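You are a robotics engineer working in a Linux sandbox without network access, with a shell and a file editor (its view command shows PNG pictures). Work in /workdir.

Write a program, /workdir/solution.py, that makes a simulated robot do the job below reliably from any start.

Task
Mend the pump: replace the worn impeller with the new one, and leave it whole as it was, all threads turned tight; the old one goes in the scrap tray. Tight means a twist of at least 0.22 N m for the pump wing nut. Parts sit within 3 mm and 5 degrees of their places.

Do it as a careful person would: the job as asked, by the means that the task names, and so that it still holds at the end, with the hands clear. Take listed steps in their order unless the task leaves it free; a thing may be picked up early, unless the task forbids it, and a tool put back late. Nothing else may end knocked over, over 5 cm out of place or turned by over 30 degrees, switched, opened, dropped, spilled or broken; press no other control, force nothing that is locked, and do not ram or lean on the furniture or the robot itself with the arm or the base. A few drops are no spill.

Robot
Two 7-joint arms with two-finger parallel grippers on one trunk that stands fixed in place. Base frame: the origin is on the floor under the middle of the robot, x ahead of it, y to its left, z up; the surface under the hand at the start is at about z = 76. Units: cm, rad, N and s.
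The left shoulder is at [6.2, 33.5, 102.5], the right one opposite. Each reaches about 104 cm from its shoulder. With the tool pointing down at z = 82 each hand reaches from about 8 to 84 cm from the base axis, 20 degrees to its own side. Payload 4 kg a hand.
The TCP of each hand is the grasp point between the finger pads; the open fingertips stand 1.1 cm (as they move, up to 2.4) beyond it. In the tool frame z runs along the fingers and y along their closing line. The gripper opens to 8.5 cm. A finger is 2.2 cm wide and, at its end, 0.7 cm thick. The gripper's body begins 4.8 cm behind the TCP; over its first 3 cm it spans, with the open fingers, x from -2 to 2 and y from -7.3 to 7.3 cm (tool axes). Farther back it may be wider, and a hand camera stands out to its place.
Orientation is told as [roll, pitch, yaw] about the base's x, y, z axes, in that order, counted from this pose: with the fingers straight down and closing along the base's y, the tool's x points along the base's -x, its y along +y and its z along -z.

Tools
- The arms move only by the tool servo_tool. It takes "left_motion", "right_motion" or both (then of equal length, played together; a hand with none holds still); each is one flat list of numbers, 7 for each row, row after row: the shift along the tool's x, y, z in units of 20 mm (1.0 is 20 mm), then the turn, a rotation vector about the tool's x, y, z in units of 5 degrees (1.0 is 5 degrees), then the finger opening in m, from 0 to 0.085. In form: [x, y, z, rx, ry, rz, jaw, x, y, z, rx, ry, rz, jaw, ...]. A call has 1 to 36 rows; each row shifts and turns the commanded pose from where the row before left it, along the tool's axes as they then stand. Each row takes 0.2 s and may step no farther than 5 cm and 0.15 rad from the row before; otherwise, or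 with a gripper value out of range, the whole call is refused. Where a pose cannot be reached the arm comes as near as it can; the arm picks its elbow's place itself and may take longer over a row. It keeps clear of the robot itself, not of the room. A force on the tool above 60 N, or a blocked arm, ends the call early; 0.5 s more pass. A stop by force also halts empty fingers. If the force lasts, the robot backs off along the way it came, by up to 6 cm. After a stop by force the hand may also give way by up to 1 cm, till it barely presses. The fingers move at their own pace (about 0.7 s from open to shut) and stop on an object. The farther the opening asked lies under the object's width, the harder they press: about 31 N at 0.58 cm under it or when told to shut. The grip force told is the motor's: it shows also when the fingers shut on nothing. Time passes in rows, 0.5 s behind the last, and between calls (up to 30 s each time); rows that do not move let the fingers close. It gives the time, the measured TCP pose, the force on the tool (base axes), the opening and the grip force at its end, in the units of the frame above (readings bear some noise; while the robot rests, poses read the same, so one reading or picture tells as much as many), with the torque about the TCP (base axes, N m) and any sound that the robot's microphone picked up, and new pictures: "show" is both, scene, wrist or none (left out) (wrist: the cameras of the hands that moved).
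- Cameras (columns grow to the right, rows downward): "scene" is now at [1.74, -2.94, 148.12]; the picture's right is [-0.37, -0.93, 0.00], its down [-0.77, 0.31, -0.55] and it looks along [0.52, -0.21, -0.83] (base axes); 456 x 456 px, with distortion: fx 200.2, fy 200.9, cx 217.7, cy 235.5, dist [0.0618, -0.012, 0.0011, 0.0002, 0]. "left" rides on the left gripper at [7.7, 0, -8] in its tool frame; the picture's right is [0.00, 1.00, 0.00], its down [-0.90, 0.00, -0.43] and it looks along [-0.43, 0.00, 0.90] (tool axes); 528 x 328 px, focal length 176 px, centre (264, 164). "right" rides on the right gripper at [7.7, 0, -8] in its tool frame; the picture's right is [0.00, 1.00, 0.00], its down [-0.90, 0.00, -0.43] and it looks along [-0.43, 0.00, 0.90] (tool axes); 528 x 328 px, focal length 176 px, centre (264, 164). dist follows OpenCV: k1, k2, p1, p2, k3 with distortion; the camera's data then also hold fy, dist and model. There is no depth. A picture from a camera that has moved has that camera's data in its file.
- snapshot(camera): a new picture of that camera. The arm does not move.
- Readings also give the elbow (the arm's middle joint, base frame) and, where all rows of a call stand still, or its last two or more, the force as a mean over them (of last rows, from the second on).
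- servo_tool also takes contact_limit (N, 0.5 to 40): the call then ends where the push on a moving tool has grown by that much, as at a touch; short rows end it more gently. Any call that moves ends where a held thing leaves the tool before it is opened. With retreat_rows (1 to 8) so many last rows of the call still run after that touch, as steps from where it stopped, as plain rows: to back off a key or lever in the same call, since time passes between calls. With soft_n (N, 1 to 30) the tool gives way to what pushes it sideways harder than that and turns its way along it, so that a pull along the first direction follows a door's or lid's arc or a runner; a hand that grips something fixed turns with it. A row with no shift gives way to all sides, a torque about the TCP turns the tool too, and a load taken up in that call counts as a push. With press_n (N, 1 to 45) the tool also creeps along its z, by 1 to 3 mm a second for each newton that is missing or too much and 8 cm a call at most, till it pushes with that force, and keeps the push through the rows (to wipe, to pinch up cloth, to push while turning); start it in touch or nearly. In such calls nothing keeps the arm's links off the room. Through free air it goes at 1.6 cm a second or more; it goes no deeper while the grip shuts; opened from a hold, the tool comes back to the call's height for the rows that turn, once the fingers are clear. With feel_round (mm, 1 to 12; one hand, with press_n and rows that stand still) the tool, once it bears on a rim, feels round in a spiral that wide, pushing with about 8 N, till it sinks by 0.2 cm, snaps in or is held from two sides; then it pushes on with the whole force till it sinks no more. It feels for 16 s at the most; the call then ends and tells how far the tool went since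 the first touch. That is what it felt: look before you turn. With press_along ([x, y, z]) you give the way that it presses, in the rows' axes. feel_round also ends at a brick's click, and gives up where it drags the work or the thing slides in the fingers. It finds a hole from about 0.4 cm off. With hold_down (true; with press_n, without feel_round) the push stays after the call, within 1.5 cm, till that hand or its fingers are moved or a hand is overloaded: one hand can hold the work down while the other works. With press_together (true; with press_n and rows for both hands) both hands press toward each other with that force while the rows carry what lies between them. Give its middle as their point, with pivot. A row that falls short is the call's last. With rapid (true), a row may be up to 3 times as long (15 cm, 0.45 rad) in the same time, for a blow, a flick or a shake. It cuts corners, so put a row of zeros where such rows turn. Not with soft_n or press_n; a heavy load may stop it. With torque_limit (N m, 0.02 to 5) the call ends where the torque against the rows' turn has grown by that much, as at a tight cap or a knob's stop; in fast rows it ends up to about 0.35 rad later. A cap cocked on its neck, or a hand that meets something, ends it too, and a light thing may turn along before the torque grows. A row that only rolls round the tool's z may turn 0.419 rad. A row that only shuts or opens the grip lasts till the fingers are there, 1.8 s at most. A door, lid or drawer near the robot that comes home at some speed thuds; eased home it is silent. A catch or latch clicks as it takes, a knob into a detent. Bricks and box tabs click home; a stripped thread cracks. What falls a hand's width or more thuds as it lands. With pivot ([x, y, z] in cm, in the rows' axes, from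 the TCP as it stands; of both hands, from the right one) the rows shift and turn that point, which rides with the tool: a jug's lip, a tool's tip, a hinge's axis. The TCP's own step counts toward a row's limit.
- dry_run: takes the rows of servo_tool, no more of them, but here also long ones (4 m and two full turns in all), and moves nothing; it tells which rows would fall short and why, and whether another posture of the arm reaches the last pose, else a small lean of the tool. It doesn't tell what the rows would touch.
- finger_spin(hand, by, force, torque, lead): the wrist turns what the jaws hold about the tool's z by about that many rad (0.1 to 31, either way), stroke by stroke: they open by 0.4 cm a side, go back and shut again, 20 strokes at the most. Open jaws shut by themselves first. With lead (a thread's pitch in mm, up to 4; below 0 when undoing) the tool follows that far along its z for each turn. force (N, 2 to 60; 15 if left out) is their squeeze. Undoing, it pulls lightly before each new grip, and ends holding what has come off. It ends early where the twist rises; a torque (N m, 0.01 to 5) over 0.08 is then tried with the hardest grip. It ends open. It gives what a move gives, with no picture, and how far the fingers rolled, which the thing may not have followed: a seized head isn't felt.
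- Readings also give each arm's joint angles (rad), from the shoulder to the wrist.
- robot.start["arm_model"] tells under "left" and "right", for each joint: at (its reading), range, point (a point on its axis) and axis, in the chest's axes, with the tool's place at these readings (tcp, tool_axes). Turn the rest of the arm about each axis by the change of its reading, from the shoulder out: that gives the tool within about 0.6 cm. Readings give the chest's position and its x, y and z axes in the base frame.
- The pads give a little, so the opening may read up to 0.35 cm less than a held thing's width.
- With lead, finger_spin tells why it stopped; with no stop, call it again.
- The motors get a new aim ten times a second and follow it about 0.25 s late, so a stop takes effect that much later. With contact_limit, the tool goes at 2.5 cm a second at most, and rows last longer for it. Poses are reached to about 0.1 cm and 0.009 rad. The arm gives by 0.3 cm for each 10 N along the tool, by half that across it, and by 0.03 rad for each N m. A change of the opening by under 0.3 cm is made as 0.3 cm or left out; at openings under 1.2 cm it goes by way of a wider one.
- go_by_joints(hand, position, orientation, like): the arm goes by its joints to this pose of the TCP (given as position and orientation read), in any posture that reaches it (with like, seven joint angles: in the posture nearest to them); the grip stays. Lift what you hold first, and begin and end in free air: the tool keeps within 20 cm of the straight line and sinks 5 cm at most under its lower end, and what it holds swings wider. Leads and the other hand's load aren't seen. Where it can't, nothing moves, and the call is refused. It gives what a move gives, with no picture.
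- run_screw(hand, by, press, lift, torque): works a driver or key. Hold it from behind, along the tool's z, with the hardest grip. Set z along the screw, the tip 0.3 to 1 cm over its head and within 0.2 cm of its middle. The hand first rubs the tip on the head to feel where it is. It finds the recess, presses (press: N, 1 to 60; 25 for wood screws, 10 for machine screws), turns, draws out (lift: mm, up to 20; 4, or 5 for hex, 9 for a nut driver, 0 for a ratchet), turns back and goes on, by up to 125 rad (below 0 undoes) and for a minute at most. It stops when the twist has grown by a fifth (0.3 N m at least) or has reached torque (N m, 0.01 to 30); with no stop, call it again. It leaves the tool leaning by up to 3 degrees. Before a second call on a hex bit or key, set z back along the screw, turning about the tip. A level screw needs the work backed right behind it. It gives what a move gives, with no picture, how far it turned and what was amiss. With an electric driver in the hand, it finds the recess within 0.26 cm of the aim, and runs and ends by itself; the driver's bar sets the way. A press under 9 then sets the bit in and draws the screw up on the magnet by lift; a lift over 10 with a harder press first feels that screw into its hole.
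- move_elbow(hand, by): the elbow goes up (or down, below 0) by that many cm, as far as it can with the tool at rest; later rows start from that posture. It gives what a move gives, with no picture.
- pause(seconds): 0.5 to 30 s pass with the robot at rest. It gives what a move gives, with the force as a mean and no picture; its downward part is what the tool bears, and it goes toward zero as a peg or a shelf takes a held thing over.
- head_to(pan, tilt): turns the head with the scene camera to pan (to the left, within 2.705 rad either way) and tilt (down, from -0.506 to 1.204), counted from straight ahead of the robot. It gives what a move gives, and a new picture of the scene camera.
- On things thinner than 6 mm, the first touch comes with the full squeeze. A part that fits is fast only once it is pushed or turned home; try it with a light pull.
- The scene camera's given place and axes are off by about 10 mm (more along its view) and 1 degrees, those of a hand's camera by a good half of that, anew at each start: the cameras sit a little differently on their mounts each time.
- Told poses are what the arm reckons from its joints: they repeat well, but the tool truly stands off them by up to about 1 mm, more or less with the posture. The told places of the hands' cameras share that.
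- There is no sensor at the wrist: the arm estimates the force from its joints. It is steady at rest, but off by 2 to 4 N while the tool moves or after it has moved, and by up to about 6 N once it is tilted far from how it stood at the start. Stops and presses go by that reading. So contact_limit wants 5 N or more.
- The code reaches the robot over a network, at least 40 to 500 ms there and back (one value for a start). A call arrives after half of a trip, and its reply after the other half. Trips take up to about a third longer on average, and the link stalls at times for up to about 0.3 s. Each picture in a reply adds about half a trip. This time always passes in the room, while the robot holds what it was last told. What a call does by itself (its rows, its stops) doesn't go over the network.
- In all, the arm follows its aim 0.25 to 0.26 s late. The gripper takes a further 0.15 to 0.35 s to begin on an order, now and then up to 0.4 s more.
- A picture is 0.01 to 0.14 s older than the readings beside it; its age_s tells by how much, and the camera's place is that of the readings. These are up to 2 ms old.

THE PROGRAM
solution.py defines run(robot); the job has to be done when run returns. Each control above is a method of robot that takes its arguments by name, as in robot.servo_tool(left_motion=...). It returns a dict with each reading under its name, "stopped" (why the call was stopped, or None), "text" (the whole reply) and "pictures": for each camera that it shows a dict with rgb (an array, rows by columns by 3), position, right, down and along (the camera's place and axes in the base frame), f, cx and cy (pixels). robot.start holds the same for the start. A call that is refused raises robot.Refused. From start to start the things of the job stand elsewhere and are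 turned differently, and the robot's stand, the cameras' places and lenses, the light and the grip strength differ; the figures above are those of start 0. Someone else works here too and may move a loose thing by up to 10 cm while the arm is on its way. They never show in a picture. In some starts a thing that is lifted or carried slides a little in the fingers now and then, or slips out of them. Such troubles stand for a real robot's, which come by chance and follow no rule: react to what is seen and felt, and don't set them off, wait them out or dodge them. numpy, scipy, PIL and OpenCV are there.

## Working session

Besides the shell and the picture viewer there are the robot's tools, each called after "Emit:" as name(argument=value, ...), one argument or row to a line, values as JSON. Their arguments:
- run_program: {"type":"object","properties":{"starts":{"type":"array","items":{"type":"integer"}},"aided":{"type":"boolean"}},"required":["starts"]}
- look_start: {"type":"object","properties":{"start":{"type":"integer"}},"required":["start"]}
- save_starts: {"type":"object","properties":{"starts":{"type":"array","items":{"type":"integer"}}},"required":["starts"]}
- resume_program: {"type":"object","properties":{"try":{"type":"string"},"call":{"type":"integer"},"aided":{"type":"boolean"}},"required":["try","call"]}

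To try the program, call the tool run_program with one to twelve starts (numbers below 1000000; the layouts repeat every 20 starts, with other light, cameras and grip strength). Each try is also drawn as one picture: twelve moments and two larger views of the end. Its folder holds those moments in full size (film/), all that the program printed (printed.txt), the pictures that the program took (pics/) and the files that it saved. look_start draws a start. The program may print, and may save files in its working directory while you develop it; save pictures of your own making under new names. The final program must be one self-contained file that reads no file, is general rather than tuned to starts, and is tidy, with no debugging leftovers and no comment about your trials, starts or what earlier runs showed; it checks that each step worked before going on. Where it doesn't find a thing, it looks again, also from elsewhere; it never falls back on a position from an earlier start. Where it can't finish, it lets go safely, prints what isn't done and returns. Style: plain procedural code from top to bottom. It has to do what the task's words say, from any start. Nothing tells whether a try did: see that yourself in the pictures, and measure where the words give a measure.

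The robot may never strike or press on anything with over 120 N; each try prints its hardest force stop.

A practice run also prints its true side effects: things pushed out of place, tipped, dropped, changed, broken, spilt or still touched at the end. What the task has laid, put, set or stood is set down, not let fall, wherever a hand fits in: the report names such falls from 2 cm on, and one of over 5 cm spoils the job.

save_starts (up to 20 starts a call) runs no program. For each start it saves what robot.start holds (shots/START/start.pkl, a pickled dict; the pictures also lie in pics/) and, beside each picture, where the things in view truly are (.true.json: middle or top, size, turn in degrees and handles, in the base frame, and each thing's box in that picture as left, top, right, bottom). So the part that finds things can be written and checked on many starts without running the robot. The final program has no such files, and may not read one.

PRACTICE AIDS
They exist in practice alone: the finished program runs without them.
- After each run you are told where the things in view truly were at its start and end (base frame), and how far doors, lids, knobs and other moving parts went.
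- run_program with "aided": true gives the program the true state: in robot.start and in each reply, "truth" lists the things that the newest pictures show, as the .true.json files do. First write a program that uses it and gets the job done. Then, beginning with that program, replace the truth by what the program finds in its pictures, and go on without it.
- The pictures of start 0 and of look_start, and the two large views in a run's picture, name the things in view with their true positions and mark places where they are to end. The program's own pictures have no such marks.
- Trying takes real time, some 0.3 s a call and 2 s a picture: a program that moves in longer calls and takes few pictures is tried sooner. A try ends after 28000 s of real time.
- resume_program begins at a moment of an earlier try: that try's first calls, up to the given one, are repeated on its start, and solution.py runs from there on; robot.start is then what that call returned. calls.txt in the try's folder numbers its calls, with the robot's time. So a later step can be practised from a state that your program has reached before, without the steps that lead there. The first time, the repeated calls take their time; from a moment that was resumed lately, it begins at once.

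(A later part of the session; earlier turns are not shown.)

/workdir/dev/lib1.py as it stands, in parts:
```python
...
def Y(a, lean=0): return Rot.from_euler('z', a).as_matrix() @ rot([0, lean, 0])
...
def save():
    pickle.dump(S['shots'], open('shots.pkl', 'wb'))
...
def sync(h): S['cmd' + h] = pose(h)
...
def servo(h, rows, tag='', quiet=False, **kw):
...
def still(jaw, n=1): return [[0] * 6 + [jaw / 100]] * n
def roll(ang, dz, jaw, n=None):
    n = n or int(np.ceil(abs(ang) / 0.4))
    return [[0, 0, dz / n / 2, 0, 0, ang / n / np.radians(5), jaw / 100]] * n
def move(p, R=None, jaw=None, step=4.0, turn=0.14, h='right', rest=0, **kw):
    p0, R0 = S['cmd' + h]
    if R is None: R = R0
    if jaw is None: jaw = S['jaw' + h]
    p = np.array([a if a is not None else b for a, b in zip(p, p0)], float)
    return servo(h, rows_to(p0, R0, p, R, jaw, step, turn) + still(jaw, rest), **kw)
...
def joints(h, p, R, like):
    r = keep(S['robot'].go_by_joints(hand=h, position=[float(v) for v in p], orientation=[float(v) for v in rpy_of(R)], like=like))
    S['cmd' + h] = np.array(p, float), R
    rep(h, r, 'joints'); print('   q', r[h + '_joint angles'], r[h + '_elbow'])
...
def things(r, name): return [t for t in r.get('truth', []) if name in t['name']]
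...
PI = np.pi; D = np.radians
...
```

View /workdir/dev/a.png

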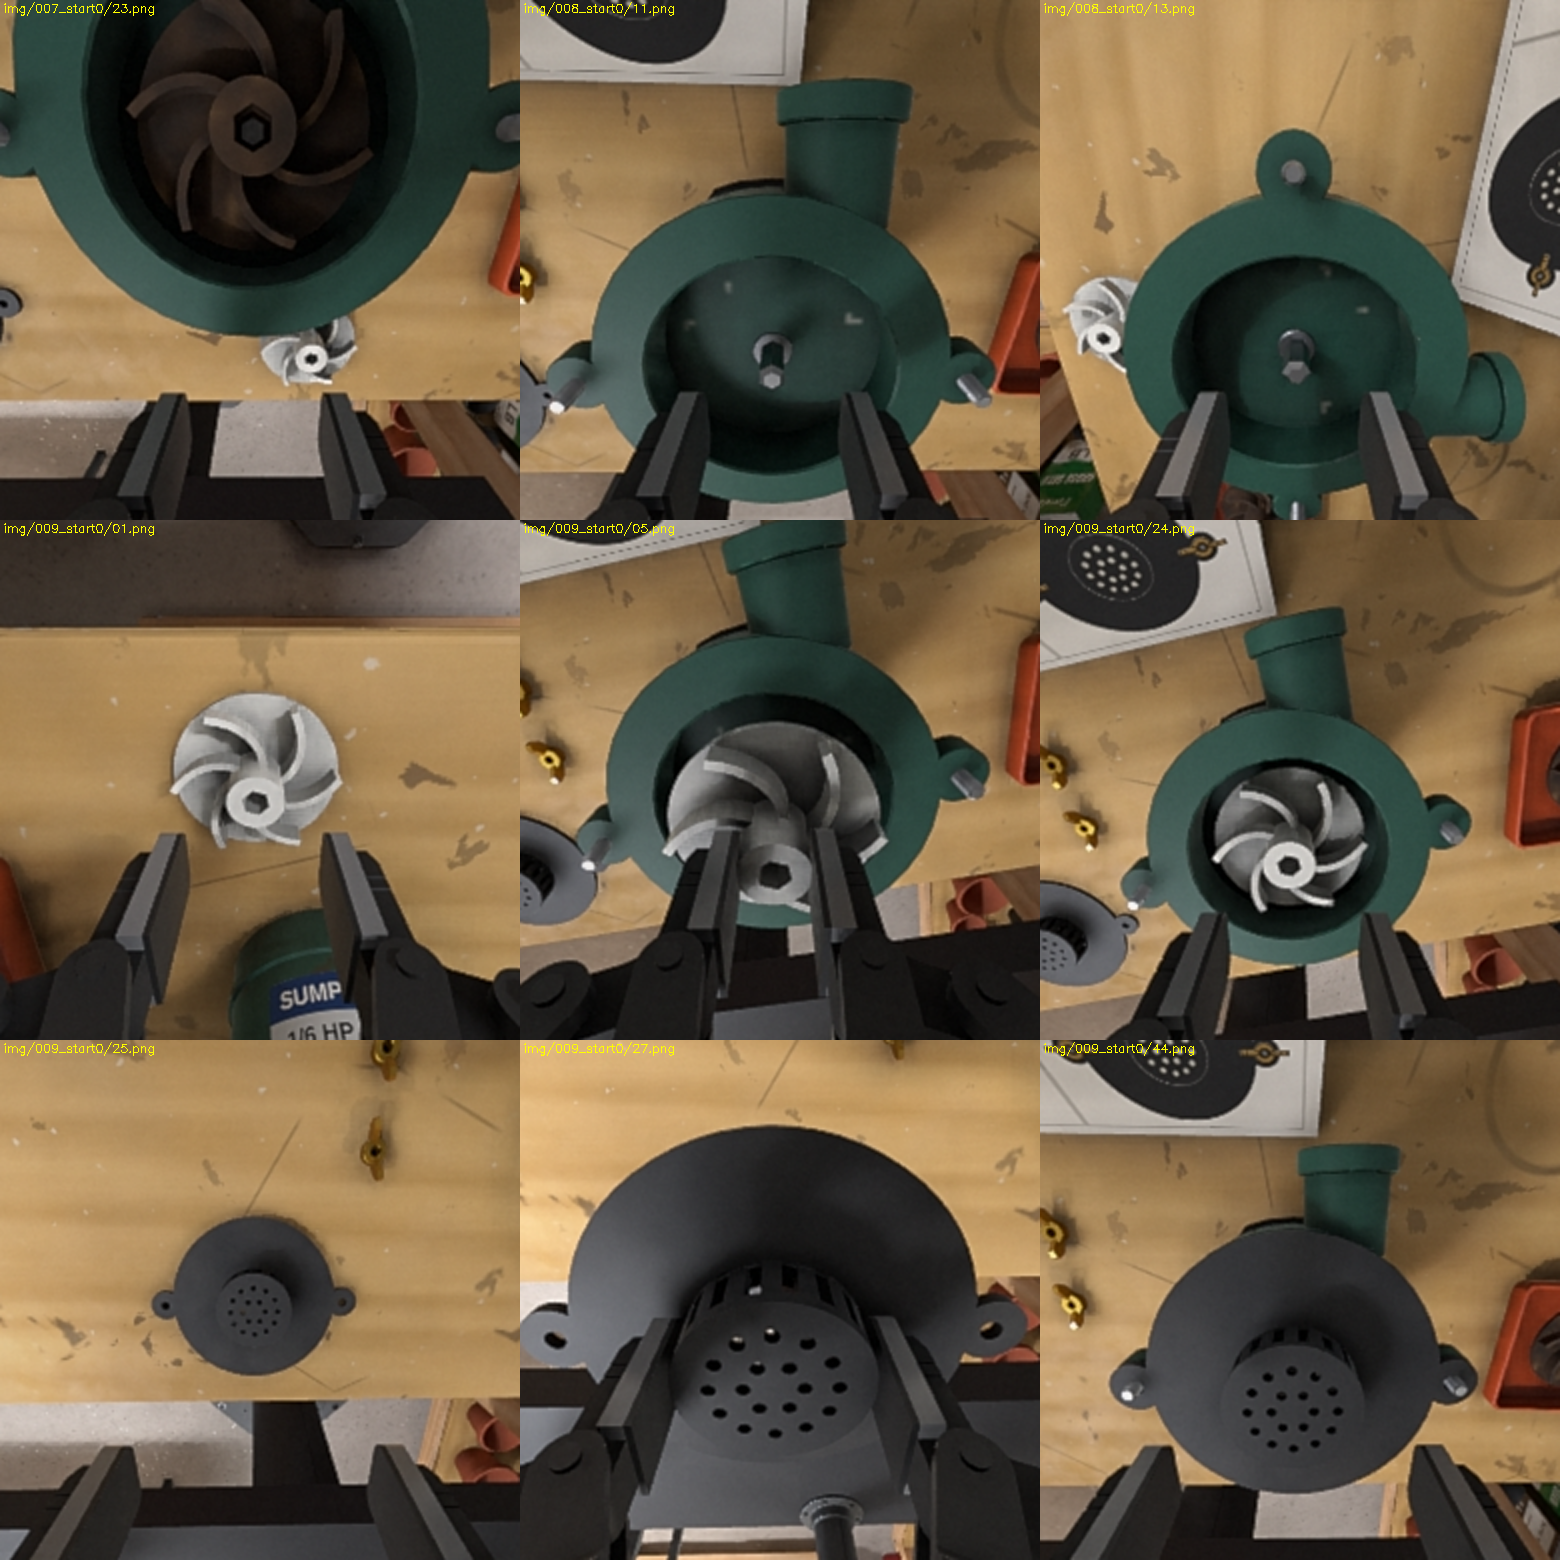

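```bash
cd /workdir; cat > dev/e11.py <<'E'
def job(robot):
    c = np.array(things(robot.start, 'cover')[0]['centre']); h = 'right'
    move([42, 30, 108], Y(0), h='left', quiet=True)
    joints('right', [46, -26, 112], Y(-np.pi / 2), [-0.1, 0.4, -0.4, 1.2, 0.15, 1.55, 1.2])
    n = c + [0, -6.8, 0]
    move([n[0], n[1], 97], jaw=3, quiet=True); sync(h)
    move([n[0], n[1], 97], Y(-PI), quiet=True); sync(h)
    move([n[0], n[1], 92.7], Y(-PI), step=2, rest=1, quiet=True); sync(h)
    move([n[0], n[1], 92.7], Y(-PI), step=2, rest=1, quiet=True)
    r = servo(h, still(0, 3), quiet=True, show='wrist')
    def log(r):
        t = sorted(things(r, 'nut'), key=lambda t: np.hypot(*(np.array(t['centre'][:2]) - n[:2])))[0]; s = things(r, 'sump')[0]
        print('%.0f T%.2f n%.0f p%.0f %s w%.2f %s%s' % (np.degrees(r['right_orientation'][2]), r['right_wrist_torque'][2], t['yaw'], s['yaw'], np.round(r['right_force']).astype(int), r['right_width'], r['stopped'] or '', ''.join(' ' + l for l in r['text'].split('\n') if 'heard' in l)))
    log(r)
    for i in range(10): log(servo(h, roll(-0.15, 0, 0) + still(0, 2), quiet=True, show='wrist'))
    for i in range(24): log(servo(h, roll(0.15, 0, 0) + still(0, 2), quiet=True, show='wrist'))
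    log(servo(h, still(4.4, 3), quiet=True, show='wrist'))
E
cat dev/lib1.py dev/e11.py > solution.py
```

```text
(no output)
```

Emit:
run_program(
  starts=[1,4],
  aided=true,
)

```text
start 1: the program ran to its end; ended at 63 s after 42 calls; force stops 0; side effects: none; picture: runs/012_start1/film.png
truly, at the start (base frame, cm): new impeller middle [43.1, -39.8, 77.4], turned -123.0 degrees; strainer cover middle [53.0, -17.5, 90.8], turned -90.0 degrees; pump wing nut middle [53.0, -10.7, 90.9], turned -90.0 degrees; pump wing nut middle [53.0, -24.3, 90.9], turned -90.0 degrees; scrap tray top [56.0, -36.6, 76.4], turned -82.0 degrees; spare sump pump middle [54.3, -17.5, 83.4], turned -90.0 degrees; labels drawer middle [75.6, 9.2, 123.9], slid to 0.0 (shut 0.0, open 11.2)
truly, at the end (base frame, cm): new impeller middle [43.1, -39.8, 77.4], turned -123.0 degrees; strainer cover middle [53.0, -17.9, 90.8], turned -85.0 degrees; pump wing nut middle [52.4, -11.1, 90.9], turned -85.0 degrees; pump wing nut middle [53.6, -24.7, 90.9], turned -134.0 degrees; worn impeller middle [53.0, -17.9, 88.7], turned -84.0 degrees; scrap tray top [56.0, -36.6, 76.4], turned -82.0 degrees; spare sump pump middle [54.3, -17.8, 83.4], turned -85.0 degrees; scrap tray middle [56.0, -36.6, 77.1], turned -82.0 degrees; pump leaflet middle [73.6, 6.5, 89.3], turned -91.0 degrees; can press ram middle [78.8, -25.0, 121.1], slid to -0.0 (shut 0.0, open 13.0); oily rag middle [58.0, 43.9, 76.7], its own corners [[45.7, 55.1, 76.5], [45.9, 34.3, 76.3], [69.6, 32.0, 76.3], [70.2, 55.7, 76.5]], 85% lying open; sunflower drawer middle [75.6, 19.7, 123.9], slid to 0.0 (shut 0.0, open 11.2); plant label middle [74.2, 12.0, 122.8], turned -87.0 degrees; plant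 label middle [74.2, 9.0, 122.8], turned -92.0 degrees; labels drawer middle [75.6, 9.2, 123.9], slid to 0.0 (shut 0.0, open 11.2); seed tin middle [73.3, 10.5, 129.6], turned -90.0 degrees
truly, parts that move: labels drawer slides from 0 (shut) to 112 (open) mm: 0 at the start, 0 to 0 on the way, 0 at the end; can press ram slides from 0 (shut) to 130 (open) mm: -0 at the start, -0 to -0 on the way, -0 at the end; sunflower drawer slides from 0 (shut) to 112 (open) mm: 0 at the start, 0 to 0 on the way, 0 at the end
joints t=7.8 [46.0, -26.03, 111.94] [-0.002, -0.005, -1.569] F [-0.6, -0.8, -1.4] Tz 0.16 w 8.53 g 0.1 
   q [-0.173, 0.255, -0.469, 1.358, 0.119, 1.559, 1.286] [16.01, -35.39, 143.3]
-180 T0.15 n-90 p-90 [-2  0  4] w0.44 stopped in row 1 (right hand): the held thing left the tool; the commanded pose is now the measured one
-171 T0.07 n-90 p-90 [ 1 -2  2] w0.00 
-163 T0.01 n-90 p-90 [ 2 -2  3] w0.00 
-154 T0.05 n-90 p-90 [ 4 -2  3] w0.00 
-146 T0.11 n-90 p-90 [ 0 -2  1] w0.00 
-137 T0.06 n-90 p-90 [4 0 2] w0.00 
-129 T0.03 n-90 p-90 [ 3 -1  2] w0.00 
-120 T-0.01 n-90 p-90 [3 1 2] w0.00 
-111 T0.06 n-90 p-90 [ 3 -2  2] w0.00 
-103 T0.01 n-90 p-90 [6 1 0] w0.00 
-94 T-0.01 n-90 p-90 [6 2 2] w0.00 
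-103 T0.05 n-90 p-90 [2 1 1] w0.00 
-111 T0.12 n-90 p-90 [3 0 1] w0.00 
-120 T0.00 n-90 p-90 [4 0 1] w0.00 
-128 T-0.05 n-90 p-90 [ 4 -1  1] w0.00 
-137 T-0.05 n-90 p-90 [3 0 2] w0.00 
-145 T0.02 n-90 p-90 [ 3 -1  2] w0.00 
-154 T0.05 n-90 p-90 [ 1 -3  3] w0.00 
-162 T0.11 n-90 p-90 [-1 -4  3] w0.00 
-171 T0.11 n-90 p-90 [-1 -5  5] w0.00 
-180 T0.13 n-90 p-90 [-4 -3  4] w0.00 
171 T0.15 n-90 p-90 [-4 -5  4] w0.00 
163 T0.21 n-90 p-90 [-3 -5  5] w0.00 
155 T0.16 n-90 p-90 [-6 -6  5] w0.00 
146 T0.12 n-90 p-90 [-5 -4  6] w0.00 
138 T0.12 n-90 p-90 [-9 -6  5] w0.00 
129 T0.24 n-95 p-90 [-6 -6  3] w0.00 
121 T0.29 n-100 p-90 [-7 -6  4] w0.00 
112 T0.30 n-106 p-90 [-8 -6  4] w0.00 
103 T0.45 n-113 p-90 [-8 -4  4] w0.00 
95 T0.50 n-119 p-90 [-8 -5  7] w0.00 
87 T0.68 n-125 p-90 [-7 -5  4] w0.00 
78 T0.80 n-133 p-90 [-7 -4  6] w0.00 
69 T0.25 n-139 p-90 [-9 -3  8] w0.00 
60 T0.22 n-139 p-90 [-8  1  8] w0.00 
60 T0.17 n-134 p-85 [-1  0  0] w4.44

start 4: the program ran to its end; ended at 84 s after 42 calls; force stops 0; side effects: none; picture: runs/012_start4/film.png
truly, at the start (base frame, cm): new impeller middle [54.4, -42.6, 77.4], turned 158.0 degrees; strainer cover middle [53.0, -17.5, 90.8], turned -90.0 degrees; pump wing nut middle [53.0, -10.7, 90.9], turned -90.0 degrees; pump wing nut middle [53.0, -24.3, 90.9], turned -90.0 degrees; scrap tray top [66.3, -33.9, 76.4], turned -88.0 degrees; plant label middle [74.2, 9.0, 122.8], turned -92.0 degrees; plant label middle [74.2, 12.0, 122.8], turned -87.0 degrees; labels drawer middle [75.6, 9.2, 123.9], slid to 0.0 (shut 0.0, open 11.2); pump leaflet middle [73.6, 6.5, 89.3], turned -90.0 degrees; spare sump pump middle [54.3, -17.5, 83.4], turned -90.0 degrees; zinnia drawer middle [75.6, 9.2, 130.1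], slid to 0.0 (shut 0.0, open 11.2); can press ram middle [78.8, -25.0, 121.1], slid to -0.0 (shut 0.0, open 13.0)
truly, at the end (base frame, cm): new impeller middle [54.4, -42.6, 77.4], turned 158.0 degrees; strainer cover middle [53.0, -17.5, 90.8], turned -90.0 degrees; pump wing nut middle [53.0, -10.7, 90.9], turned -90.0 degrees; pump wing nut middle [53.0, -24.3, 90.9], turned -90.0 degrees; scrap tray top [66.3, -33.9, 76.4], turned -88.0 degrees; spare sump pump middle [54.3, -17.5, 83.4], turned -90.0 degrees; scrap tray middle [66.3, -33.9, 77.1], turned -88.0 degrees; pump leaflet middle [73.6, 6.5, 89.3], turned -90.0 degrees; can press ram middle [78.8, -25.0, 121.1], slid to -0.0 (shut 0.0, open 13.0); oily rag middle [58.0, 43.9, 76.7], its own corners [[45.7, 55.1, 76.5], [45.9, 34.3, 76.3], [69.6, 32.0, 76.3], [70.2, 55.7, 76.5]], 85% lying open; plant label middle [74.2, 12.0, 122.8], turned -87.0 degrees; plant label middle [74.2, 9.0, 122.8], turned -92.0 degrees; labels drawer middle [75.6, 9.2, 123.9], slid to 0.0 (shut 0.0, open 11.2); seed tin middle [73.3, 10.5, 129.6], turned -90.0 degrees
truly, parts that move: labels drawer slides from 0 (shut) to 112 (open) mm: 0 at the start, 0 to 0 on the way, 0 at the end; zinnia drawer slides from 0 (shut) to 112 (open) mm: 0 at the start, 0 to 0 on the way, 0 at the end; can press ram slides from 0 (shut) to 130 (open) mm: -0 at the start, -0 to -0 on the way, -0 at the end
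joints t=15.4 [46.05, -26.03, 112.0] [0.0, -0.002, -1.576] F [1.0, 1.3, 0.0] Tz 0.0 w 8.52 g 0.0 
   q [-0.159, 0.251, -0.445, 1.358, 0.11, 1.557, 1.29] [16.01, -35.2, 143.28]
-180 T0.02 n-90 p-90 [-1  3  5] w0.00 stopped in row 3 (right hand): the held thing left the tool; the commanded pose is now the measured one
-171 T-0.07 n-90 p-90 [1 4 3] w0.00 
-162 T-0.06 n-90 p-90 [2 3 4] w0.00 
-153 T-0.13 n-90 p-90 [2 4 3] w0.00 
-145 T-0.08 n-90 p-90 [2 4 3] w0.00 
-137 T-0.14 n-90 p-90 [2 4 4] w0.00 
-128 T-0.16 n-90 p-90 [1 5 3] w0.00 
-119 T-0.21 n-90 p-90 [1 2 4] w0.00 
-111 T-0.19 n-90 p-90 [3 2 3] w0.00 
-102 T-0.15 n-90 p-90 [2 2 3] w0.00 
-94 T-0.13 n-90 p-90 [2 3 3] w0.00 
-102 T0.02 n-90 p-90 [0 1 4] w0.00 
-111 T0.00 n-90 p-90 [1 1 5] w0.00 
-119 T-0.13 n-90 p-90 [1 0 4] w0.00 
-128 T-0.01 n-90 p-90 [1 1 4] w0.00 
-137 T0.01 n-90 p-90 [-1  2  4] w0.00 
-145 T-0.09 n-90 p-90 [-2  2  4] w0.00 
-154 T-0.19 n-90 p-90 [-1  2  4] w0.00 
-162 T-0.09 n-90 p-90 [-1  1  4] w0.00 
-171 T-0.02 n-90 p-90 [0 2 4] w0.00 
-179 T0.03 n-90 p-90 [-1  1  5] w0.00 
172 T-0.01 n-90 p-90 [-1  3  5] w0.00 
163 T-0.09 n-90 p-90 [-1  3  5] w0.00 
155 T-0.07 n-90 p-90 [-2  3  6] w0.00 
146 T0.01 n-90 p-90 [0 2 4] w0.00 
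138 T0.08 n-90 p-90 [0 2 4] w0.00 
129 T0.04 n-90 p-90 [-1  2  4] w0.00 
120 T-0.07 n-90 p-90 [-2  2  4] w0.00 
112 T-0.06 n-90 p-90 [-2  0  5] w0.00 
103 T-0.04 n-90 p-90 [-2  1  6] w0.00 
94 T-0.07 n-90 p-90 [-2  2  7] w0.00 
86 T-0.02 n-90 p-90 [0 1 5] w0.00 
77 T-0.01 n-90 p-90 [0 2 5] w0.00 
69 T-0.03 n-90 p-90 [-1  2  4] w0.00 
60 T-0.13 n-90 p-90 [0 2 4] w0.00 
60 T-0.07 n-90 p-90 [1 2 1] w4.39
```

```bash
cd /workdir; sed -i 's/Y(-PI)/Y(-PI \/ 2)/g; s/range(10): log(servo(h, roll(-0.15/range(7): log(servo(h, roll(-0.15/; s/range(24): log(servo(h, roll(0.15/range(20): log(servo(h, roll(0.15/' dev/e11.py; cat dev/lib1.py dev/e11.py > solution.py
```

```text
(no output)
```

Emit:
run_program(
  starts=[4],
  aided=true,
)

```text
start 4: the program ran to its end; ended at 70 s after 35 calls; force stops 0; side effects: none; picture: runs/013_start4/film.png
truly, at the start (base frame, cm): new impeller middle [54.4, -42.6, 77.4], turned 158.0 degrees; strainer cover middle [53.0, -17.5, 90.8], turned -90.0 degrees; pump wing nut middle [53.0, -10.7, 90.9], turned -90.0 degrees; pump wing nut middle [53.0, -24.3, 90.9], turned -90.0 degrees; scrap tray top [66.3, -33.9, 76.4], turned -88.0 degrees; plant label middle [74.2, 9.0, 122.8], turned -92.0 degrees; plant label middle [74.2, 12.0, 122.8], turned -87.0 degrees; labels drawer middle [75.6, 9.2, 123.9], slid to 0.0 (shut 0.0, open 11.2); pump leaflet middle [73.6, 6.5, 89.3], turned -90.0 degrees; spare sump pump middle [54.3, -17.5, 83.4], turned -90.0 degrees; zinnia drawer middle [75.6, 9.2, 130.1], slid to 0.0 (shut 0.0, open 11.2); can press ram middle [78.8, -25.0, 121.1], slid to -0.0 (shut 0.0, open 13.0)
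truly, at the end (base frame, cm): new impeller middle [54.4, -42.6, 77.4], turned 158.0 degrees; strainer cover middle [53.6, -16.8, 90.8], turned -103.0 degrees; pump wing nut middle [55.1, -10.2, 90.9], turned -103.0 degrees; pump wing nut middle [52.1, -23.4, 90.9], turned -172.0 degrees; worn impeller middle [53.6, -16.8, 88.7], turned -103.0 degrees; scrap tray top [66.3, -33.9, 76.4], turned -88.0 degrees; spare sump pump middle [54.9, -17.1, 83.4], turned -103.0 degrees; scrap tray middle [66.3, -33.9, 77.1], turned -88.0 degrees; pump leaflet middle [73.6, 6.5, 89.3], turned -90.0 degrees; oily rag middle [58.0, 43.9, 76.7], its own corners [[45.7, 55.1, 76.5], [45.9, 34.3, 76.3], [69.6, 32.0, 76.3], [70.2, 55.7, 76.5]], 85% lying open; can press ram middle [78.8, -25.0, 121.1], slid to -0.0 (shut 0.0, open 13.0); plant label middle [74.2, 12.0, 122.8], turned -87.0 degrees; plant label middle [74.2, 9.0, 122.8], turned -92.0 degrees; labels drawer middle [75.6, 9.2, 123.9], slid to 0.0 (shut 0.0, open 11.2); seed tin middle [73.3, 10.5, 129.6], turned -90.0 degrees
truly, parts that move: labels drawer slides from 0 (shut) to 112 (open) mm: 0 at the start, 0 to 0 on the way, 0 at the end; zinnia drawer slides from 0 (shut) to 112 (open) mm: 0 at the start, 0 to 0 on the way, 0 at the end; can press ram slides from 0 (shut) to 130 (open) mm: -0 at the start, -0 to -0 on the way, -0 at the end
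joints t=15.4 [46.05, -26.03, 112.0] [0.0, -0.002, -1.576] F [1.0, 1.3, 0.0] Tz 0.0 w 8.52 g 0.0 
   q [-0.159, 0.251, -0.445, 1.358, 0.11, 1.557, 1.29] [16.01, -35.2, 143.28]
-90 T-0.01 n-90 p-90 [0 2 2] w1.27 
-81 T-0.10 n-82 p-90 [1 2 0] w1.27 
-73 T-0.11 n-73 p-90 [0 1 1] w1.27 
-64 T-0.06 n-65 p-90 [0 3 0] w1.27 
-55 T-0.10 n-56 p-90 [1 1 1] w1.27 
-47 T-0.11 n-47 p-90 [1 2 0] w1.27 
-39 T-0.06 n-39 p-90 [2 2 0] w1.27 
-30 T-0.10 n-30 p-90 [1 1 1] w1.27 
-38 T-0.08 n-39 p-90 [1 2 1] w1.27 
-47 T-0.13 n-47 p-90 [1 2 1] w1.27 
-56 T-0.09 n-56 p-90 [2 1 0] w1.27 
-64 T-0.01 n-65 p-90 [0 2 1] w1.27 
-73 T-0.05 n-73 p-90 [1 2 1] w1.27 
-81 T0.08 n-82 p-90 [1 1 0] w1.27 
-90 T0.14 n-89 p-90 [1 1 0] w1.27 
-98 T0.12 n-97 p-90 [0 1 0] w1.32 
-107 T0.19 n-104 p-90 [0 2 1] w1.32 
-115 T0.20 n-110 p-90 [1 2 0] w1.37 
-124 T0.18 n-111 p-90 [1 2 0] w1.44 
-133 T0.09 n-111 p-90 [1 2 2] w1.49 
-140 T0.35 n-115 p-90 [1 3 1] w1.49 
-149 T0.46 n-122 p-90 [1 2 1] w1.51 
-158 T0.42 n-130 p-90 [0 1 1] w1.51 
-166 T0.42 n-138 p-90 [-1  2  0] w1.51 
-174 T0.66 n-146 p-90 [-1  2  2] w1.56 
177 T0.81 n-154 p-91 [-2  3  1] w1.61 
169 T0.79 n-162 p-95 [-8  4  2] w1.61 
160 T0.82 n-172 p-103 [-8  8  4] w1.56 
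161 T0.21 n-172 p-103 [2 0 0] w4.39
```

```bash
cd /workdir
python3 - <<'E'
import pickle,numpy as np
from scipy.spatial.transform import Rotation as Rot
DOWN=np.diag([-1.,1,-1])
for run in ['006_start0','006_start2','007_start0','013_start4']:
  print(run)
  for x in pickle.load(open(f'runs/{run}/shots.pkl','rb'))[:12]:
    if x['cam']!='right': continue
    p=x['pic']; s=x['r']; R=Rot.from_euler('xyz',s['right_orientation']).as_matrix()@DOWN; t=np.array(s['right_position'])
    C=np.c_[p['right'],p['down'],p['along']]
    print(np.round(R.T@(p['position']-t),2),np.round(Rot.from_matrix(R.T@C).as_euler('xyz'),4),s['right_position'],s['right_orientation'])
E
```

```text
006_start0
[ 7.68 -0.1  -8.02] [-0.4455  0.0016  1.5725] [33.52, -31.45, 120.4] [0.0, 0.0, 0.001]
[ 7.67 -0.11 -8.  ] [-0.446   0.0019  1.5703] [48.06, -26.04, 111.99] [-0.002, 0.002, -0.295]
[ 7.66 -0.08 -8.03] [-4.4460e-01  1.5000e-03  1.5698e+00] [53.04, -17.52, 100.96] [-0.005, 0.002, -0.299]
[ 7.6   0.02 -8.  ] [-4.4420e-01  1.4000e-03  1.5715e+00] [52.96, -17.51, 97.03] [-0.002, 0.002, -1.572]
[ 7.73  0.09 -8.  ] [-4.4450e-01 -8.0000e-04  1.5714e+00] [53.06, -17.48, 97.01] [-0.002, 0.005, 3.137]
[ 7.76 -0.04 -7.97] [-4.464e-01  3.000e-04  1.570e+00] [53.0, -17.53, 97.05] [-0.002, -0.001, 1.572]
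006_start2
[ 7.65 -0.08 -8.01] [-4.449e-01  5.000e-04  1.570e+00] [35.81, -50.63, 116.76] [0.0, 0.0, 0.0]
[ 7.65 -0.04 -8.02] [-4.4580e-01  1.0000e-04  1.5696e+00] [48.0, -26.01, 111.96] [0.004, 0.0, -0.295]
[ 7.65 -0.04 -8.  ] [-4.4630e-01  1.4000e-03  1.5692e+00] [52.98, -27.47, 101.01] [0.002, 0.002, -0.299]
[ 7.59  0.04 -7.99] [-4.4310e-01  1.0000e-04  1.5689e+00] [53.01, -27.52, 97.05] [0.002, 0.003, -1.576]
[ 7.73  0.07 -7.98] [-0.4434 -0.0017  1.5689] [52.97, -27.44, 96.99] [0.0, 0.0, 3.14]
[ 7.76 -0.02 -8.01] [-4.4440e-01 -8.0000e-04  1.5693e+00] [53.01, -27.48, 96.98] [-0.002, -0.002, 1.569]
007_start0
[ 7.68 -0.1  -8.02] [-0.4455  0.0016  1.5725] [33.52, -31.45, 120.4] [0.0, 0.0, 0.001]
[ 7.56 -0.01 -8.03] [-4.424e-01  6.000e-04  1.571e+00] [53.02, -10.67, 96.91] [0.0, 0.001, -1.571]
[ 7.6   0.02 -8.04] [-0.4421  0.      1.5706] [57.99, -0.51, 80.07] [0.002, 0.001, -1.571]
[ 7.61  0.05 -8.02] [-4.4220e-01  4.0000e-04  1.5714e+00] [58.01, -0.47, 79.22] [0.0, 0.001, -1.571]
[ 7.6  -0.01 -8.01] [-4.4380e-01  1.4000e-03  1.5694e+00] [58.08, -0.53, 82.68] [0.0, 0.003, -1.573]
[ 7.62  0.02 -8.  ] [-4.4310e-01  5.0000e-04  1.5713e+00] [57.96, -0.55, 96.99] [0.0, 0.003, -1.571]
[ 7.63  0.02 -8.01] [-4.4280e-01  1.0000e-04  1.5711e+00] [53.03, -24.31, 96.97] [-0.003, 0.0, -1.569]
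[ 7.59  0.04 -8.01] [-4.4350e-01  1.0000e-04  1.5709e+00] [53.07, -0.48, 80.14] [0.002, -0.002, -1.569]
[ 7.6   0.04 -8.01] [-4.4310e-01 -5.0000e-04  1.5705e+00] [53.06, -0.47, 79.28] [0.002, -0.002, -1.569]
[ 7.59  0.01 -8.  ] [-4.4260e-01  9.0000e-04  1.5703e+00] [53.03, -0.57, 82.71] [0.002, -0.002, -1.569]
013_start4
[ 7.6  -0.   -8.02] [-4.4560e-01 -2.0000e-04  1.5713e+00] [37.4, -39.42, 117.83] [-0.002, 0.002, 0.003]
[ 7.72  0.09 -8.02] [-4.4560e-01  3.0000e-04  1.5711e+00] [53.05, -24.25, 92.72] [-0.004, -0.004, -1.569]
[ 7.7   0.09 -8.01] [-4.4750e-01 -8.0000e-04  1.5708e+00] [53.04, -24.25, 92.72] [-0.003, -0.003, -1.419]
[ 7.68  0.1  -8.  ] [-4.4580e-01 -1.1000e-03  1.5716e+00] [53.03, -24.25, 92.72] [-0.003, -0.005, -1.269]
[ 7.68  0.09 -8.02] [-4.459e-01 -7.000e-04  1.570e+00] [53.02, -24.26, 92.72] [-0.004, -0.005, -1.123]
[ 7.66  0.07 -8.  ] [-4.4550e-01 -1.1000e-03  1.5716e+00] [53.01, -24.26, 92.72] [-0.004, -0.005, -0.964]
[ 7.66  0.06 -8.01] [-4.4610e-01 -1.0000e-03  1.5715e+00] [53.02, -24.28, 92.72] [-0.007, 0.002, -0.818]
[ 7.64  0.06 -8.01] [-4.4540e-01 -1.2000e-03  1.5701e+00] [53.01, -24.29, 92.72] [-0.002, 0.002, -0.672]
[ 7.63  0.05 -8.  ] [-4.4490e-01 -1.4000e-03  1.5706e+00] [53.0, -24.3, 92.72] [-0.002, 0.002, -0.518]
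[ 7.64  0.06 -8.02] [-4.4560e-01 -1.2000e-03  1.5711e+00] [53.01, -24.29, 92.72] [-0.002, 0.002, -0.667]
```

```bash
cd /workdir; cat > dev/v0.py <<'E'
import numpy as np, cv2, pickle
from scipy.spatial.transform import Rotation as Rot
from scipy.ndimage import map_coordinates
DOWN = np.diag([-1.0, 1.0, -1.0])
def spin(a): return Rot.from_euler('z', a).as_matrix()
def turn(v): return Rot.from_rotvec(v).as_matrix()
def load(run, mode='tool'):
    out = []
    for x in pickle.load(open(f'/workdir/runs/{run}/shots.pkl', 'rb')):
        if x['cam'] != 'right': out.append(None); continue
        p, r = x['pic'], x['r']
        C = np.c_[p['right'], p['down'], p['along']]; C = Rot.from_matrix(C).as_matrix()
        R = Rot.from_euler('xyz', r['right_orientation']).as_matrix() @ DOWN; t = np.array(r['right_position'])
        M = Rot.from_euler('xyz', [-0.4449, 0, np.pi / 2]).as_matrix()
        if mode == 'tool': pos = t + R @ [7.68, 0, -8.0]; C = R @ M
        if mode == 'mix': pos = t + C @ M.T @ [7.68, 0, -8.0]
        if mode == 'cam': pos = np.array(p['position'])
        out.append(dict(rgb=p['rgb'].astype(np.float32), pos=pos, axes=C, f=p['f'], c=np.array([p['cx'], p['cy']]), tool=(t, R), jaw=r['right_width'], truth=r.get('truth', []), tag=x['tag']))
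    return out
def eye(v, m): return v['pos'] + v['axes'] @ m[:3], v['axes'] @ turn(m[3:])
def project(v, m, P):
    p, A = eye(v, m); q = (P - p) @ A
    return q[..., :2] / q[..., 2:] * v['f'] + v['c']
def sample(im, uv): return map_coordinates(im, [uv[..., 1], uv[..., 0]], order=1, mode='nearest')
def arc(c, r, n, a0=0, a1=2 * np.pi, sign=1):
    a = a0 + (np.arange(n) + 0.5) / n * (a1 - a0); N = np.c_[np.cos(a), np.sin(a), 0 * a]
    return np.c_[np.array(c) + r * N, sign * N]
def rectify(v, m, c, half, res=20, yaw=0):
    g = (np.arange(2 * half * res) + 0.5) / res - half
    X, Yy = np.meshgrid(g, -g); P = np.stack([X, Yy, 0 * X], -1) @ spin(yaw).T + c
    uv = project(v, m, P).astype(np.float32)
    return cv2.remap(v['rgb'], uv[..., 0], uv[..., 1], cv2.INTER_CUBIC)
def edges(v, m, im, P, N, reach):
    uv = project(v, m, P); T = np.cross([0, 0, 1], N)
    t = project(v, m, P + 0.01 * T) - uv; n = np.c_[t[:, 1], -t[:, 0]]; n /= np.linalg.norm(n, axis=1)[:, None]
    n *= np.sign(((project(v, m, P + 0.01 * N) - uv) * n).sum(1))[:, None]
    s = np.arange(-reach - 1, reach + 1.01, 0.5)
    prof = sample(im, uv[:, None] + s[None, :, None] * n[:, None])
    g = (prof[:, :-2] - prof[:, 2:]); s = s[1:-1]
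    k = np.clip(np.argmax(g * np.exp(-0.5 * (s / reach) ** 2), 1), 1, len(s) - 2); i = np.arange(len(k))
    a, b, c = g[i, k - 1], g[i, k], g[i, k + 1]
    off = s[k] + 0.5 * np.clip(0.5 * (a - c) / np.minimum(a - 2 * b + c, -1e-6), -1, 1)
    return uv + off[:, None] * n, n, b
E
cat > dev/t1.py <<'E'
import sys; sys.path.insert(0,'/workdir/dev')
from v0 import *
from scipy.optimize import least_squares
def outline(R=6.2,re=1.1):
    return np.r_[arc([0,0,0],R,40,0.25,np.pi-0.25),arc([0,0,0],R,40,np.pi+0.25,2*np.pi-0.25)]
def holes(r1,r2,rh,h,a1,a2,n=6):
    return np.concatenate([arc([r*np.cos(a),r*np.sin(a),h],rh,n) for r,k,a0 in((r1,6,a1),(r2,12,a2)) for a in a0+np.arange(k)*2*np.pi/k])
v=load('006_start0')
ims=[]
for i in (4,5,6,7):
    ims.append(rectify(v[i],np.zeros(6),[53,-17.5,92.9],4,40,-np.pi/2))
cv2.imwrite('dev/a.png',np.clip(np.hstack(ims)*3,0,255)[...,::-1])
E
python3 dev/t1.py
```

```text
[ WARN:0@0.299] global loadsave.cpp:1063 imwrite_ Unsupported depth image for selected encoder is fallbacked to CV_8U.
```

View /workdir/dev/a.png

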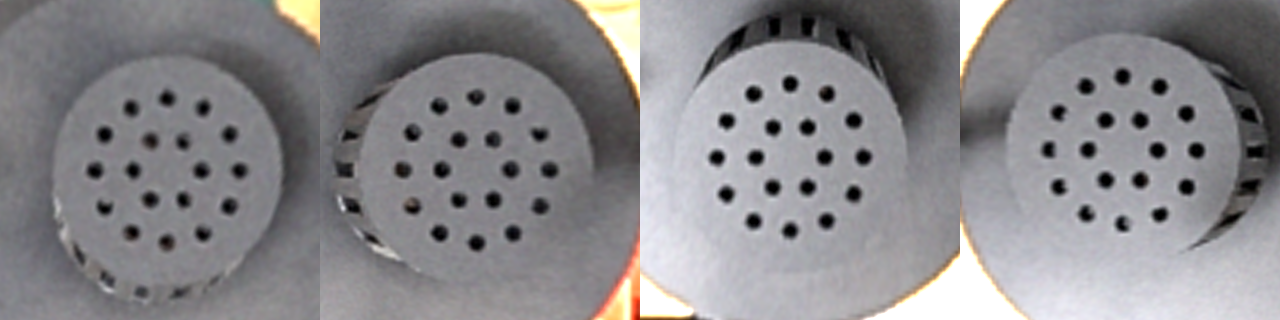

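```bash
cd /workdir; cat > dev/t1.py <<'E'
import sys; sys.path.insert(0,'/workdir/dev')
from v0 import *
from scipy.optimize import least_squares
np.set_printoptions(precision=3,suppress=True,linewidth=150)
def outline(R=6.2): return np.r_[arc([0,0,0],R,30,0.35,np.pi-0.35),arc([0,0,0],R,30,np.pi+0.35,2*np.pi-0.35)]
def holes(r1,r2,rh,h,n=6):
    return np.concatenate([arc([r*np.cos(a),r*np.sin(a),h],rh,n) for r,k in((r1,6),(r2,12)) for a in np.arange(k)*2*np.pi/k])
def place(M,x): R=spin(x[3]); return M[:,:3]@R.T+x[:3],M[:,3:]@R.T
for mode in ('tool','mix','cam'):
  print(mode)
  for s in (0,2,11,12,14,17):
    V=load(f'006_start{s}',mode)[3:8]
    c=[t for t in V[1]['truth'] if 'cover' in t['name']][0]['centre']
    obs=[]; z=np.zeros(6)
    for v in V[1:]:
        im=-cv2.GaussianBlur(v['rgb'].max(2),(0,0),0.7); x=np.array([c[0],c[1],90,-np.pi/2]); 
        for reach in (14,10,6,3,2):
            M=outline(); P,N=place(M,x); uv,n,w=edges(v,z,im,P,N,reach); k=w>8
            x[:3]=least_squares(lambda y:((project(v,z,place(M[k],np.r_[y,x[3]])[0])-uv[k])*n[k]).sum(1),x[:3],loss='cauchy',f_scale=reach/4).x
        for reach in (3,2,1.5):
            M=holes(.85,1.8,.2,2.1); P,N=place(M,x); uv,n,w=edges(v,z,im,P,N,reach)
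            x=least_squares(lambda y:((project(v,z,place(M,y)[0])-uv)*n).sum(1),x,loss='cauchy',f_scale=reach/4).x
        obs.append((v,uv,n))
    def res(y,o=None):
        M=holes(y[10],y[11],y[12],2.1); x=np.r_[y[6:8],90,y[9]]
        return np.concatenate([((project(v,y[:6],place(M,x)[0])-uv)*n).sum(1) for v,uv,n in obs]+[[y[8]-90]])
    y=least_squares(res,np.r_[z,c[:2],90,-np.pi/2,.85,1.8,.2],loss='cauchy',f_scale=.3).x
    r=res(y); print(s,'m',y[:3],np.degrees(y[3:6]),'err',y[6:8]-c[:2],round(np.degrees(y[9])+90,2),'geo',y[10:],'rms',np.median(abs(r)).round(3))
E
python3 dev/t1.py
```

```text
tool
0 m [1.19  0.044 1.834] [ 0.447 -3.341  7.601] err [-0.006  0.008] -8.34 geo [0.797 1.696 0.167] rms 0.116
2 m [-2.75   0.858  0.227] [ -0.065   9.737 -21.225] err [-0.001 -0.015] 23.83 geo [0.79  1.678 0.165] rms 0.133
11 m [-3.835  1.722 -0.3  ] [  0.708  12.419 -27.343] err [-0.021  0.012] 29.93 geo [0.802 1.706 0.155] rms 0.135
12 m [-3.144  0.804  0.153] [ -0.472  12.148 -25.469] err [0.036 0.006] 28.1 geo [0.785 1.665 0.165] rms 0.123
14 m [ 0.998  0.261 -0.372] [ 0.365 -3.766  6.769] err [-0.004 -0.01 ] -7.61 geo [0.785 1.674 0.17 ] rms 0.118
17 m [-1.077 -0.104  0.814] [  0.037   5.348 -11.023] err [ 0.003 -0.06 ] 11.99 geo [0.782 1.669 0.156] rms 0.133
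mix
0 m [0.983 0.008 1.843] [ 0.412 -2.626  6.065] err [-0.003  0.014] -6.65 geo [0.796 1.694 0.167] rms 0.115
2 m [-2.677  0.832  0.064] [ -0.032   9.383 -20.567] err [ 0.001 -0.011] 23.19 geo [0.797 1.693 0.167] rms 0.127
11 m [-4.376  2.05  -0.083] [  0.7    14.637 -31.69 ] err [-0.025  0.011] 34.75 geo [0.799 1.7   0.155] rms 0.14
12 m [-1.947  0.443 -0.031] [ -0.397   7.971 -16.872] err [ 0.03  -0.003] 18.43 geo [0.785 1.665 0.166] rms 0.12
14 m [ 1.12   0.287 -0.402] [ 0.402 -4.137  7.933] err [-0.008 -0.011] -8.85 geo [0.787 1.677 0.17 ] rms 0.114
17 m [-0.92  -0.122  0.772] [ 0.048  4.827 -9.907] err [ 0.    -0.054] 10.77 geo [0.783 1.673 0.156] rms 0.118
cam
0 m [ 0.828 -0.089  1.779] [ 0.065 -2.047  4.956] err [ 0.03  -0.065] -5.42 geo [0.801 1.704 0.168] rms 0.119
2 m [ 1.113  0.43  -0.12 ] [-0.094 -3.504  6.759] err [ 0.024 -0.066] -7.05 geo [0.797 1.694 0.167] rms 0.131
11 m [-2.378  1.075 -0.125] [  0.629   7.32  -16.001] err [ 0.037 -0.061] 17.46 geo [0.781 1.659 0.151] rms 0.133
12 m [ 1.373  0.366 -0.314] [-0.224 -2.949  5.564] err [0.033 0.107] -6.5 geo [0.796 1.688 0.168] rms 0.118
14 m [ 0.113  0.212 -0.41 ] [ 0.358 -0.899  1.421] err [0.071 0.029] -1.61 geo [0.786 1.677 0.17 ] rms 0.126
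17 m [-5.333  1.792  1.408] [  0.186  20.917 -43.679] err [-0.063 -0.061] 48.15 geo [0.798 1.704 0.159] rms 0.101
```

```bash
cd /workdir; cat > dev/t2.py <<'E'
import sys; sys.path.insert(0,'/workdir/dev')
from v0 import *
from scipy.optimize import least_squares
np.set_printoptions(precision=3,suppress=True,linewidth=150)
def outline(R=6.2): return np.r_[arc([0,0,0],R,30,0.35,np.pi-0.35),arc([0,0,0],R,30,np.pi+0.35,2*np.pi-0.35)]
def holes(r1,r2,rh,h,n=6):
    return np.concatenate([arc([r*np.cos(a),r*np.sin(a),h],rh,n) for r,k in((r1,6),(r2,12)) for a in np.arange(k)*2*np.pi/k])
def place(M,x): R=spin(x[3]); return M[:,:3]@R.T+x[:3],M[:,3:]@R.T
V=load('006_start0')[3:8]; c=[53,-17.5]; m=np.array([0,0,1.7,0,0,0.])
y=np.r_[m,c,-np.pi/2,.17,6.2,2.1]
for it,reach in enumerate((8,5,3,2,1.5,1.5)):
    obs=[]
    def model(y): return np.r_[outline(y[10])] if it<2 else np.r_[outline(y[10]),holes(.8,1.7,y[9],2.1)]
    for v in V:
        im=-cv2.GaussianBlur(v['rgb'].max(2),(0,0),0.7); P,N=place(model(y),np.r_[y[6:8],90,y[8]]); uv,n,w=edges(v,y[:6],im,P,N,reach)
        k=(w>6); vis=((eye(v,y[:6])[0]-P)*N).sum(1)<0; k[:60]&=vis[:60]
        obs.append((v,uv[k],n[k],k))
    def res(y):
        P=place(model(y),np.r_[y[6:8],90,y[8]])[0]
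        return np.concatenate([((project(v,y[:6],P[k])-uv)*n).sum(1) for v,uv,n,k in obs]+[y[:3]/1,y[3:6]/0.02,[(y[11]-2.1)*10,(y[10]-6.2)*(100 if it<2 else 0.1),(y[9]-.17),(y[8]+np.pi/2)*(100 if it<2 else 0)]])
    y=least_squares(res,y,loss='cauchy',f_scale=reach/5).x; print(y[:3],np.degrees(y[3:6]),y[6:],np.median(abs(res(y))))
m=y[:6]; np.save('dev/m0.npy',m)
a=load('009_start0'); b=load('008_start0'); d=load('007_start0')
ims=[rectify(a[1],m,[39.8,-21.4,78.8],4,60,np.radians(-78)),rectify(a[1],m,[39.8,-21.4,77.45],4,60,np.radians(-78)),rectify(d[23],m,[53.05,-17.58,88.75],4,60,-np.pi/2)]
ims2=[rectify(b[11],m,[53.05,-17.58,89.5],9,80/3,-np.pi/2),rectify(b[13],m,[53.05,-17.58,89.5],9,80/3,-np.pi/2),rectify(a[25],m,[43.1,7.5,76.5],9,80/3,-np.pi/2)]
cv2.imwrite('dev/a.png',np.clip(np.vstack([np.hstack([ims[0],ims[1],ims[2]*2.5]),np.hstack(ims2)*1.3]),0,255).astype(np.uint8)[...,::-1])
E
python3 dev/t2.py
```

```text
[ 0.096 -0.12   1.728] [0.136 0.512 0.077] [ 53.003 -17.497  -1.571   0.17    6.199   2.1  ] 0.13578337318861214
[ 0.108 -0.09   1.723] [0.227 0.459 0.297] [ 52.999 -17.492  -1.571   0.17    6.199   2.1  ] 0.12606950440974618
[ 0.13  -0.12   1.774] [0.143 0.427 0.179] [ 52.995 -17.493  -1.573   0.169   6.178   2.1  ] 0.13989422015412406
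[ 0.134 -0.12   1.774] [0.146 0.414 0.177] [ 52.996 -17.493  -1.573   0.17    6.177   2.1  ] 0.12223394666263832
[ 0.135 -0.119  1.775] [0.148 0.408 0.183] [ 52.996 -17.494  -1.573   0.17    6.176   2.1  ] 0.11903095934374976
[ 0.135 -0.119  1.775] [0.148 0.409 0.184] [ 52.996 -17.494  -1.573   0.17    6.176   2.1  ] 0.12083034264113236
```

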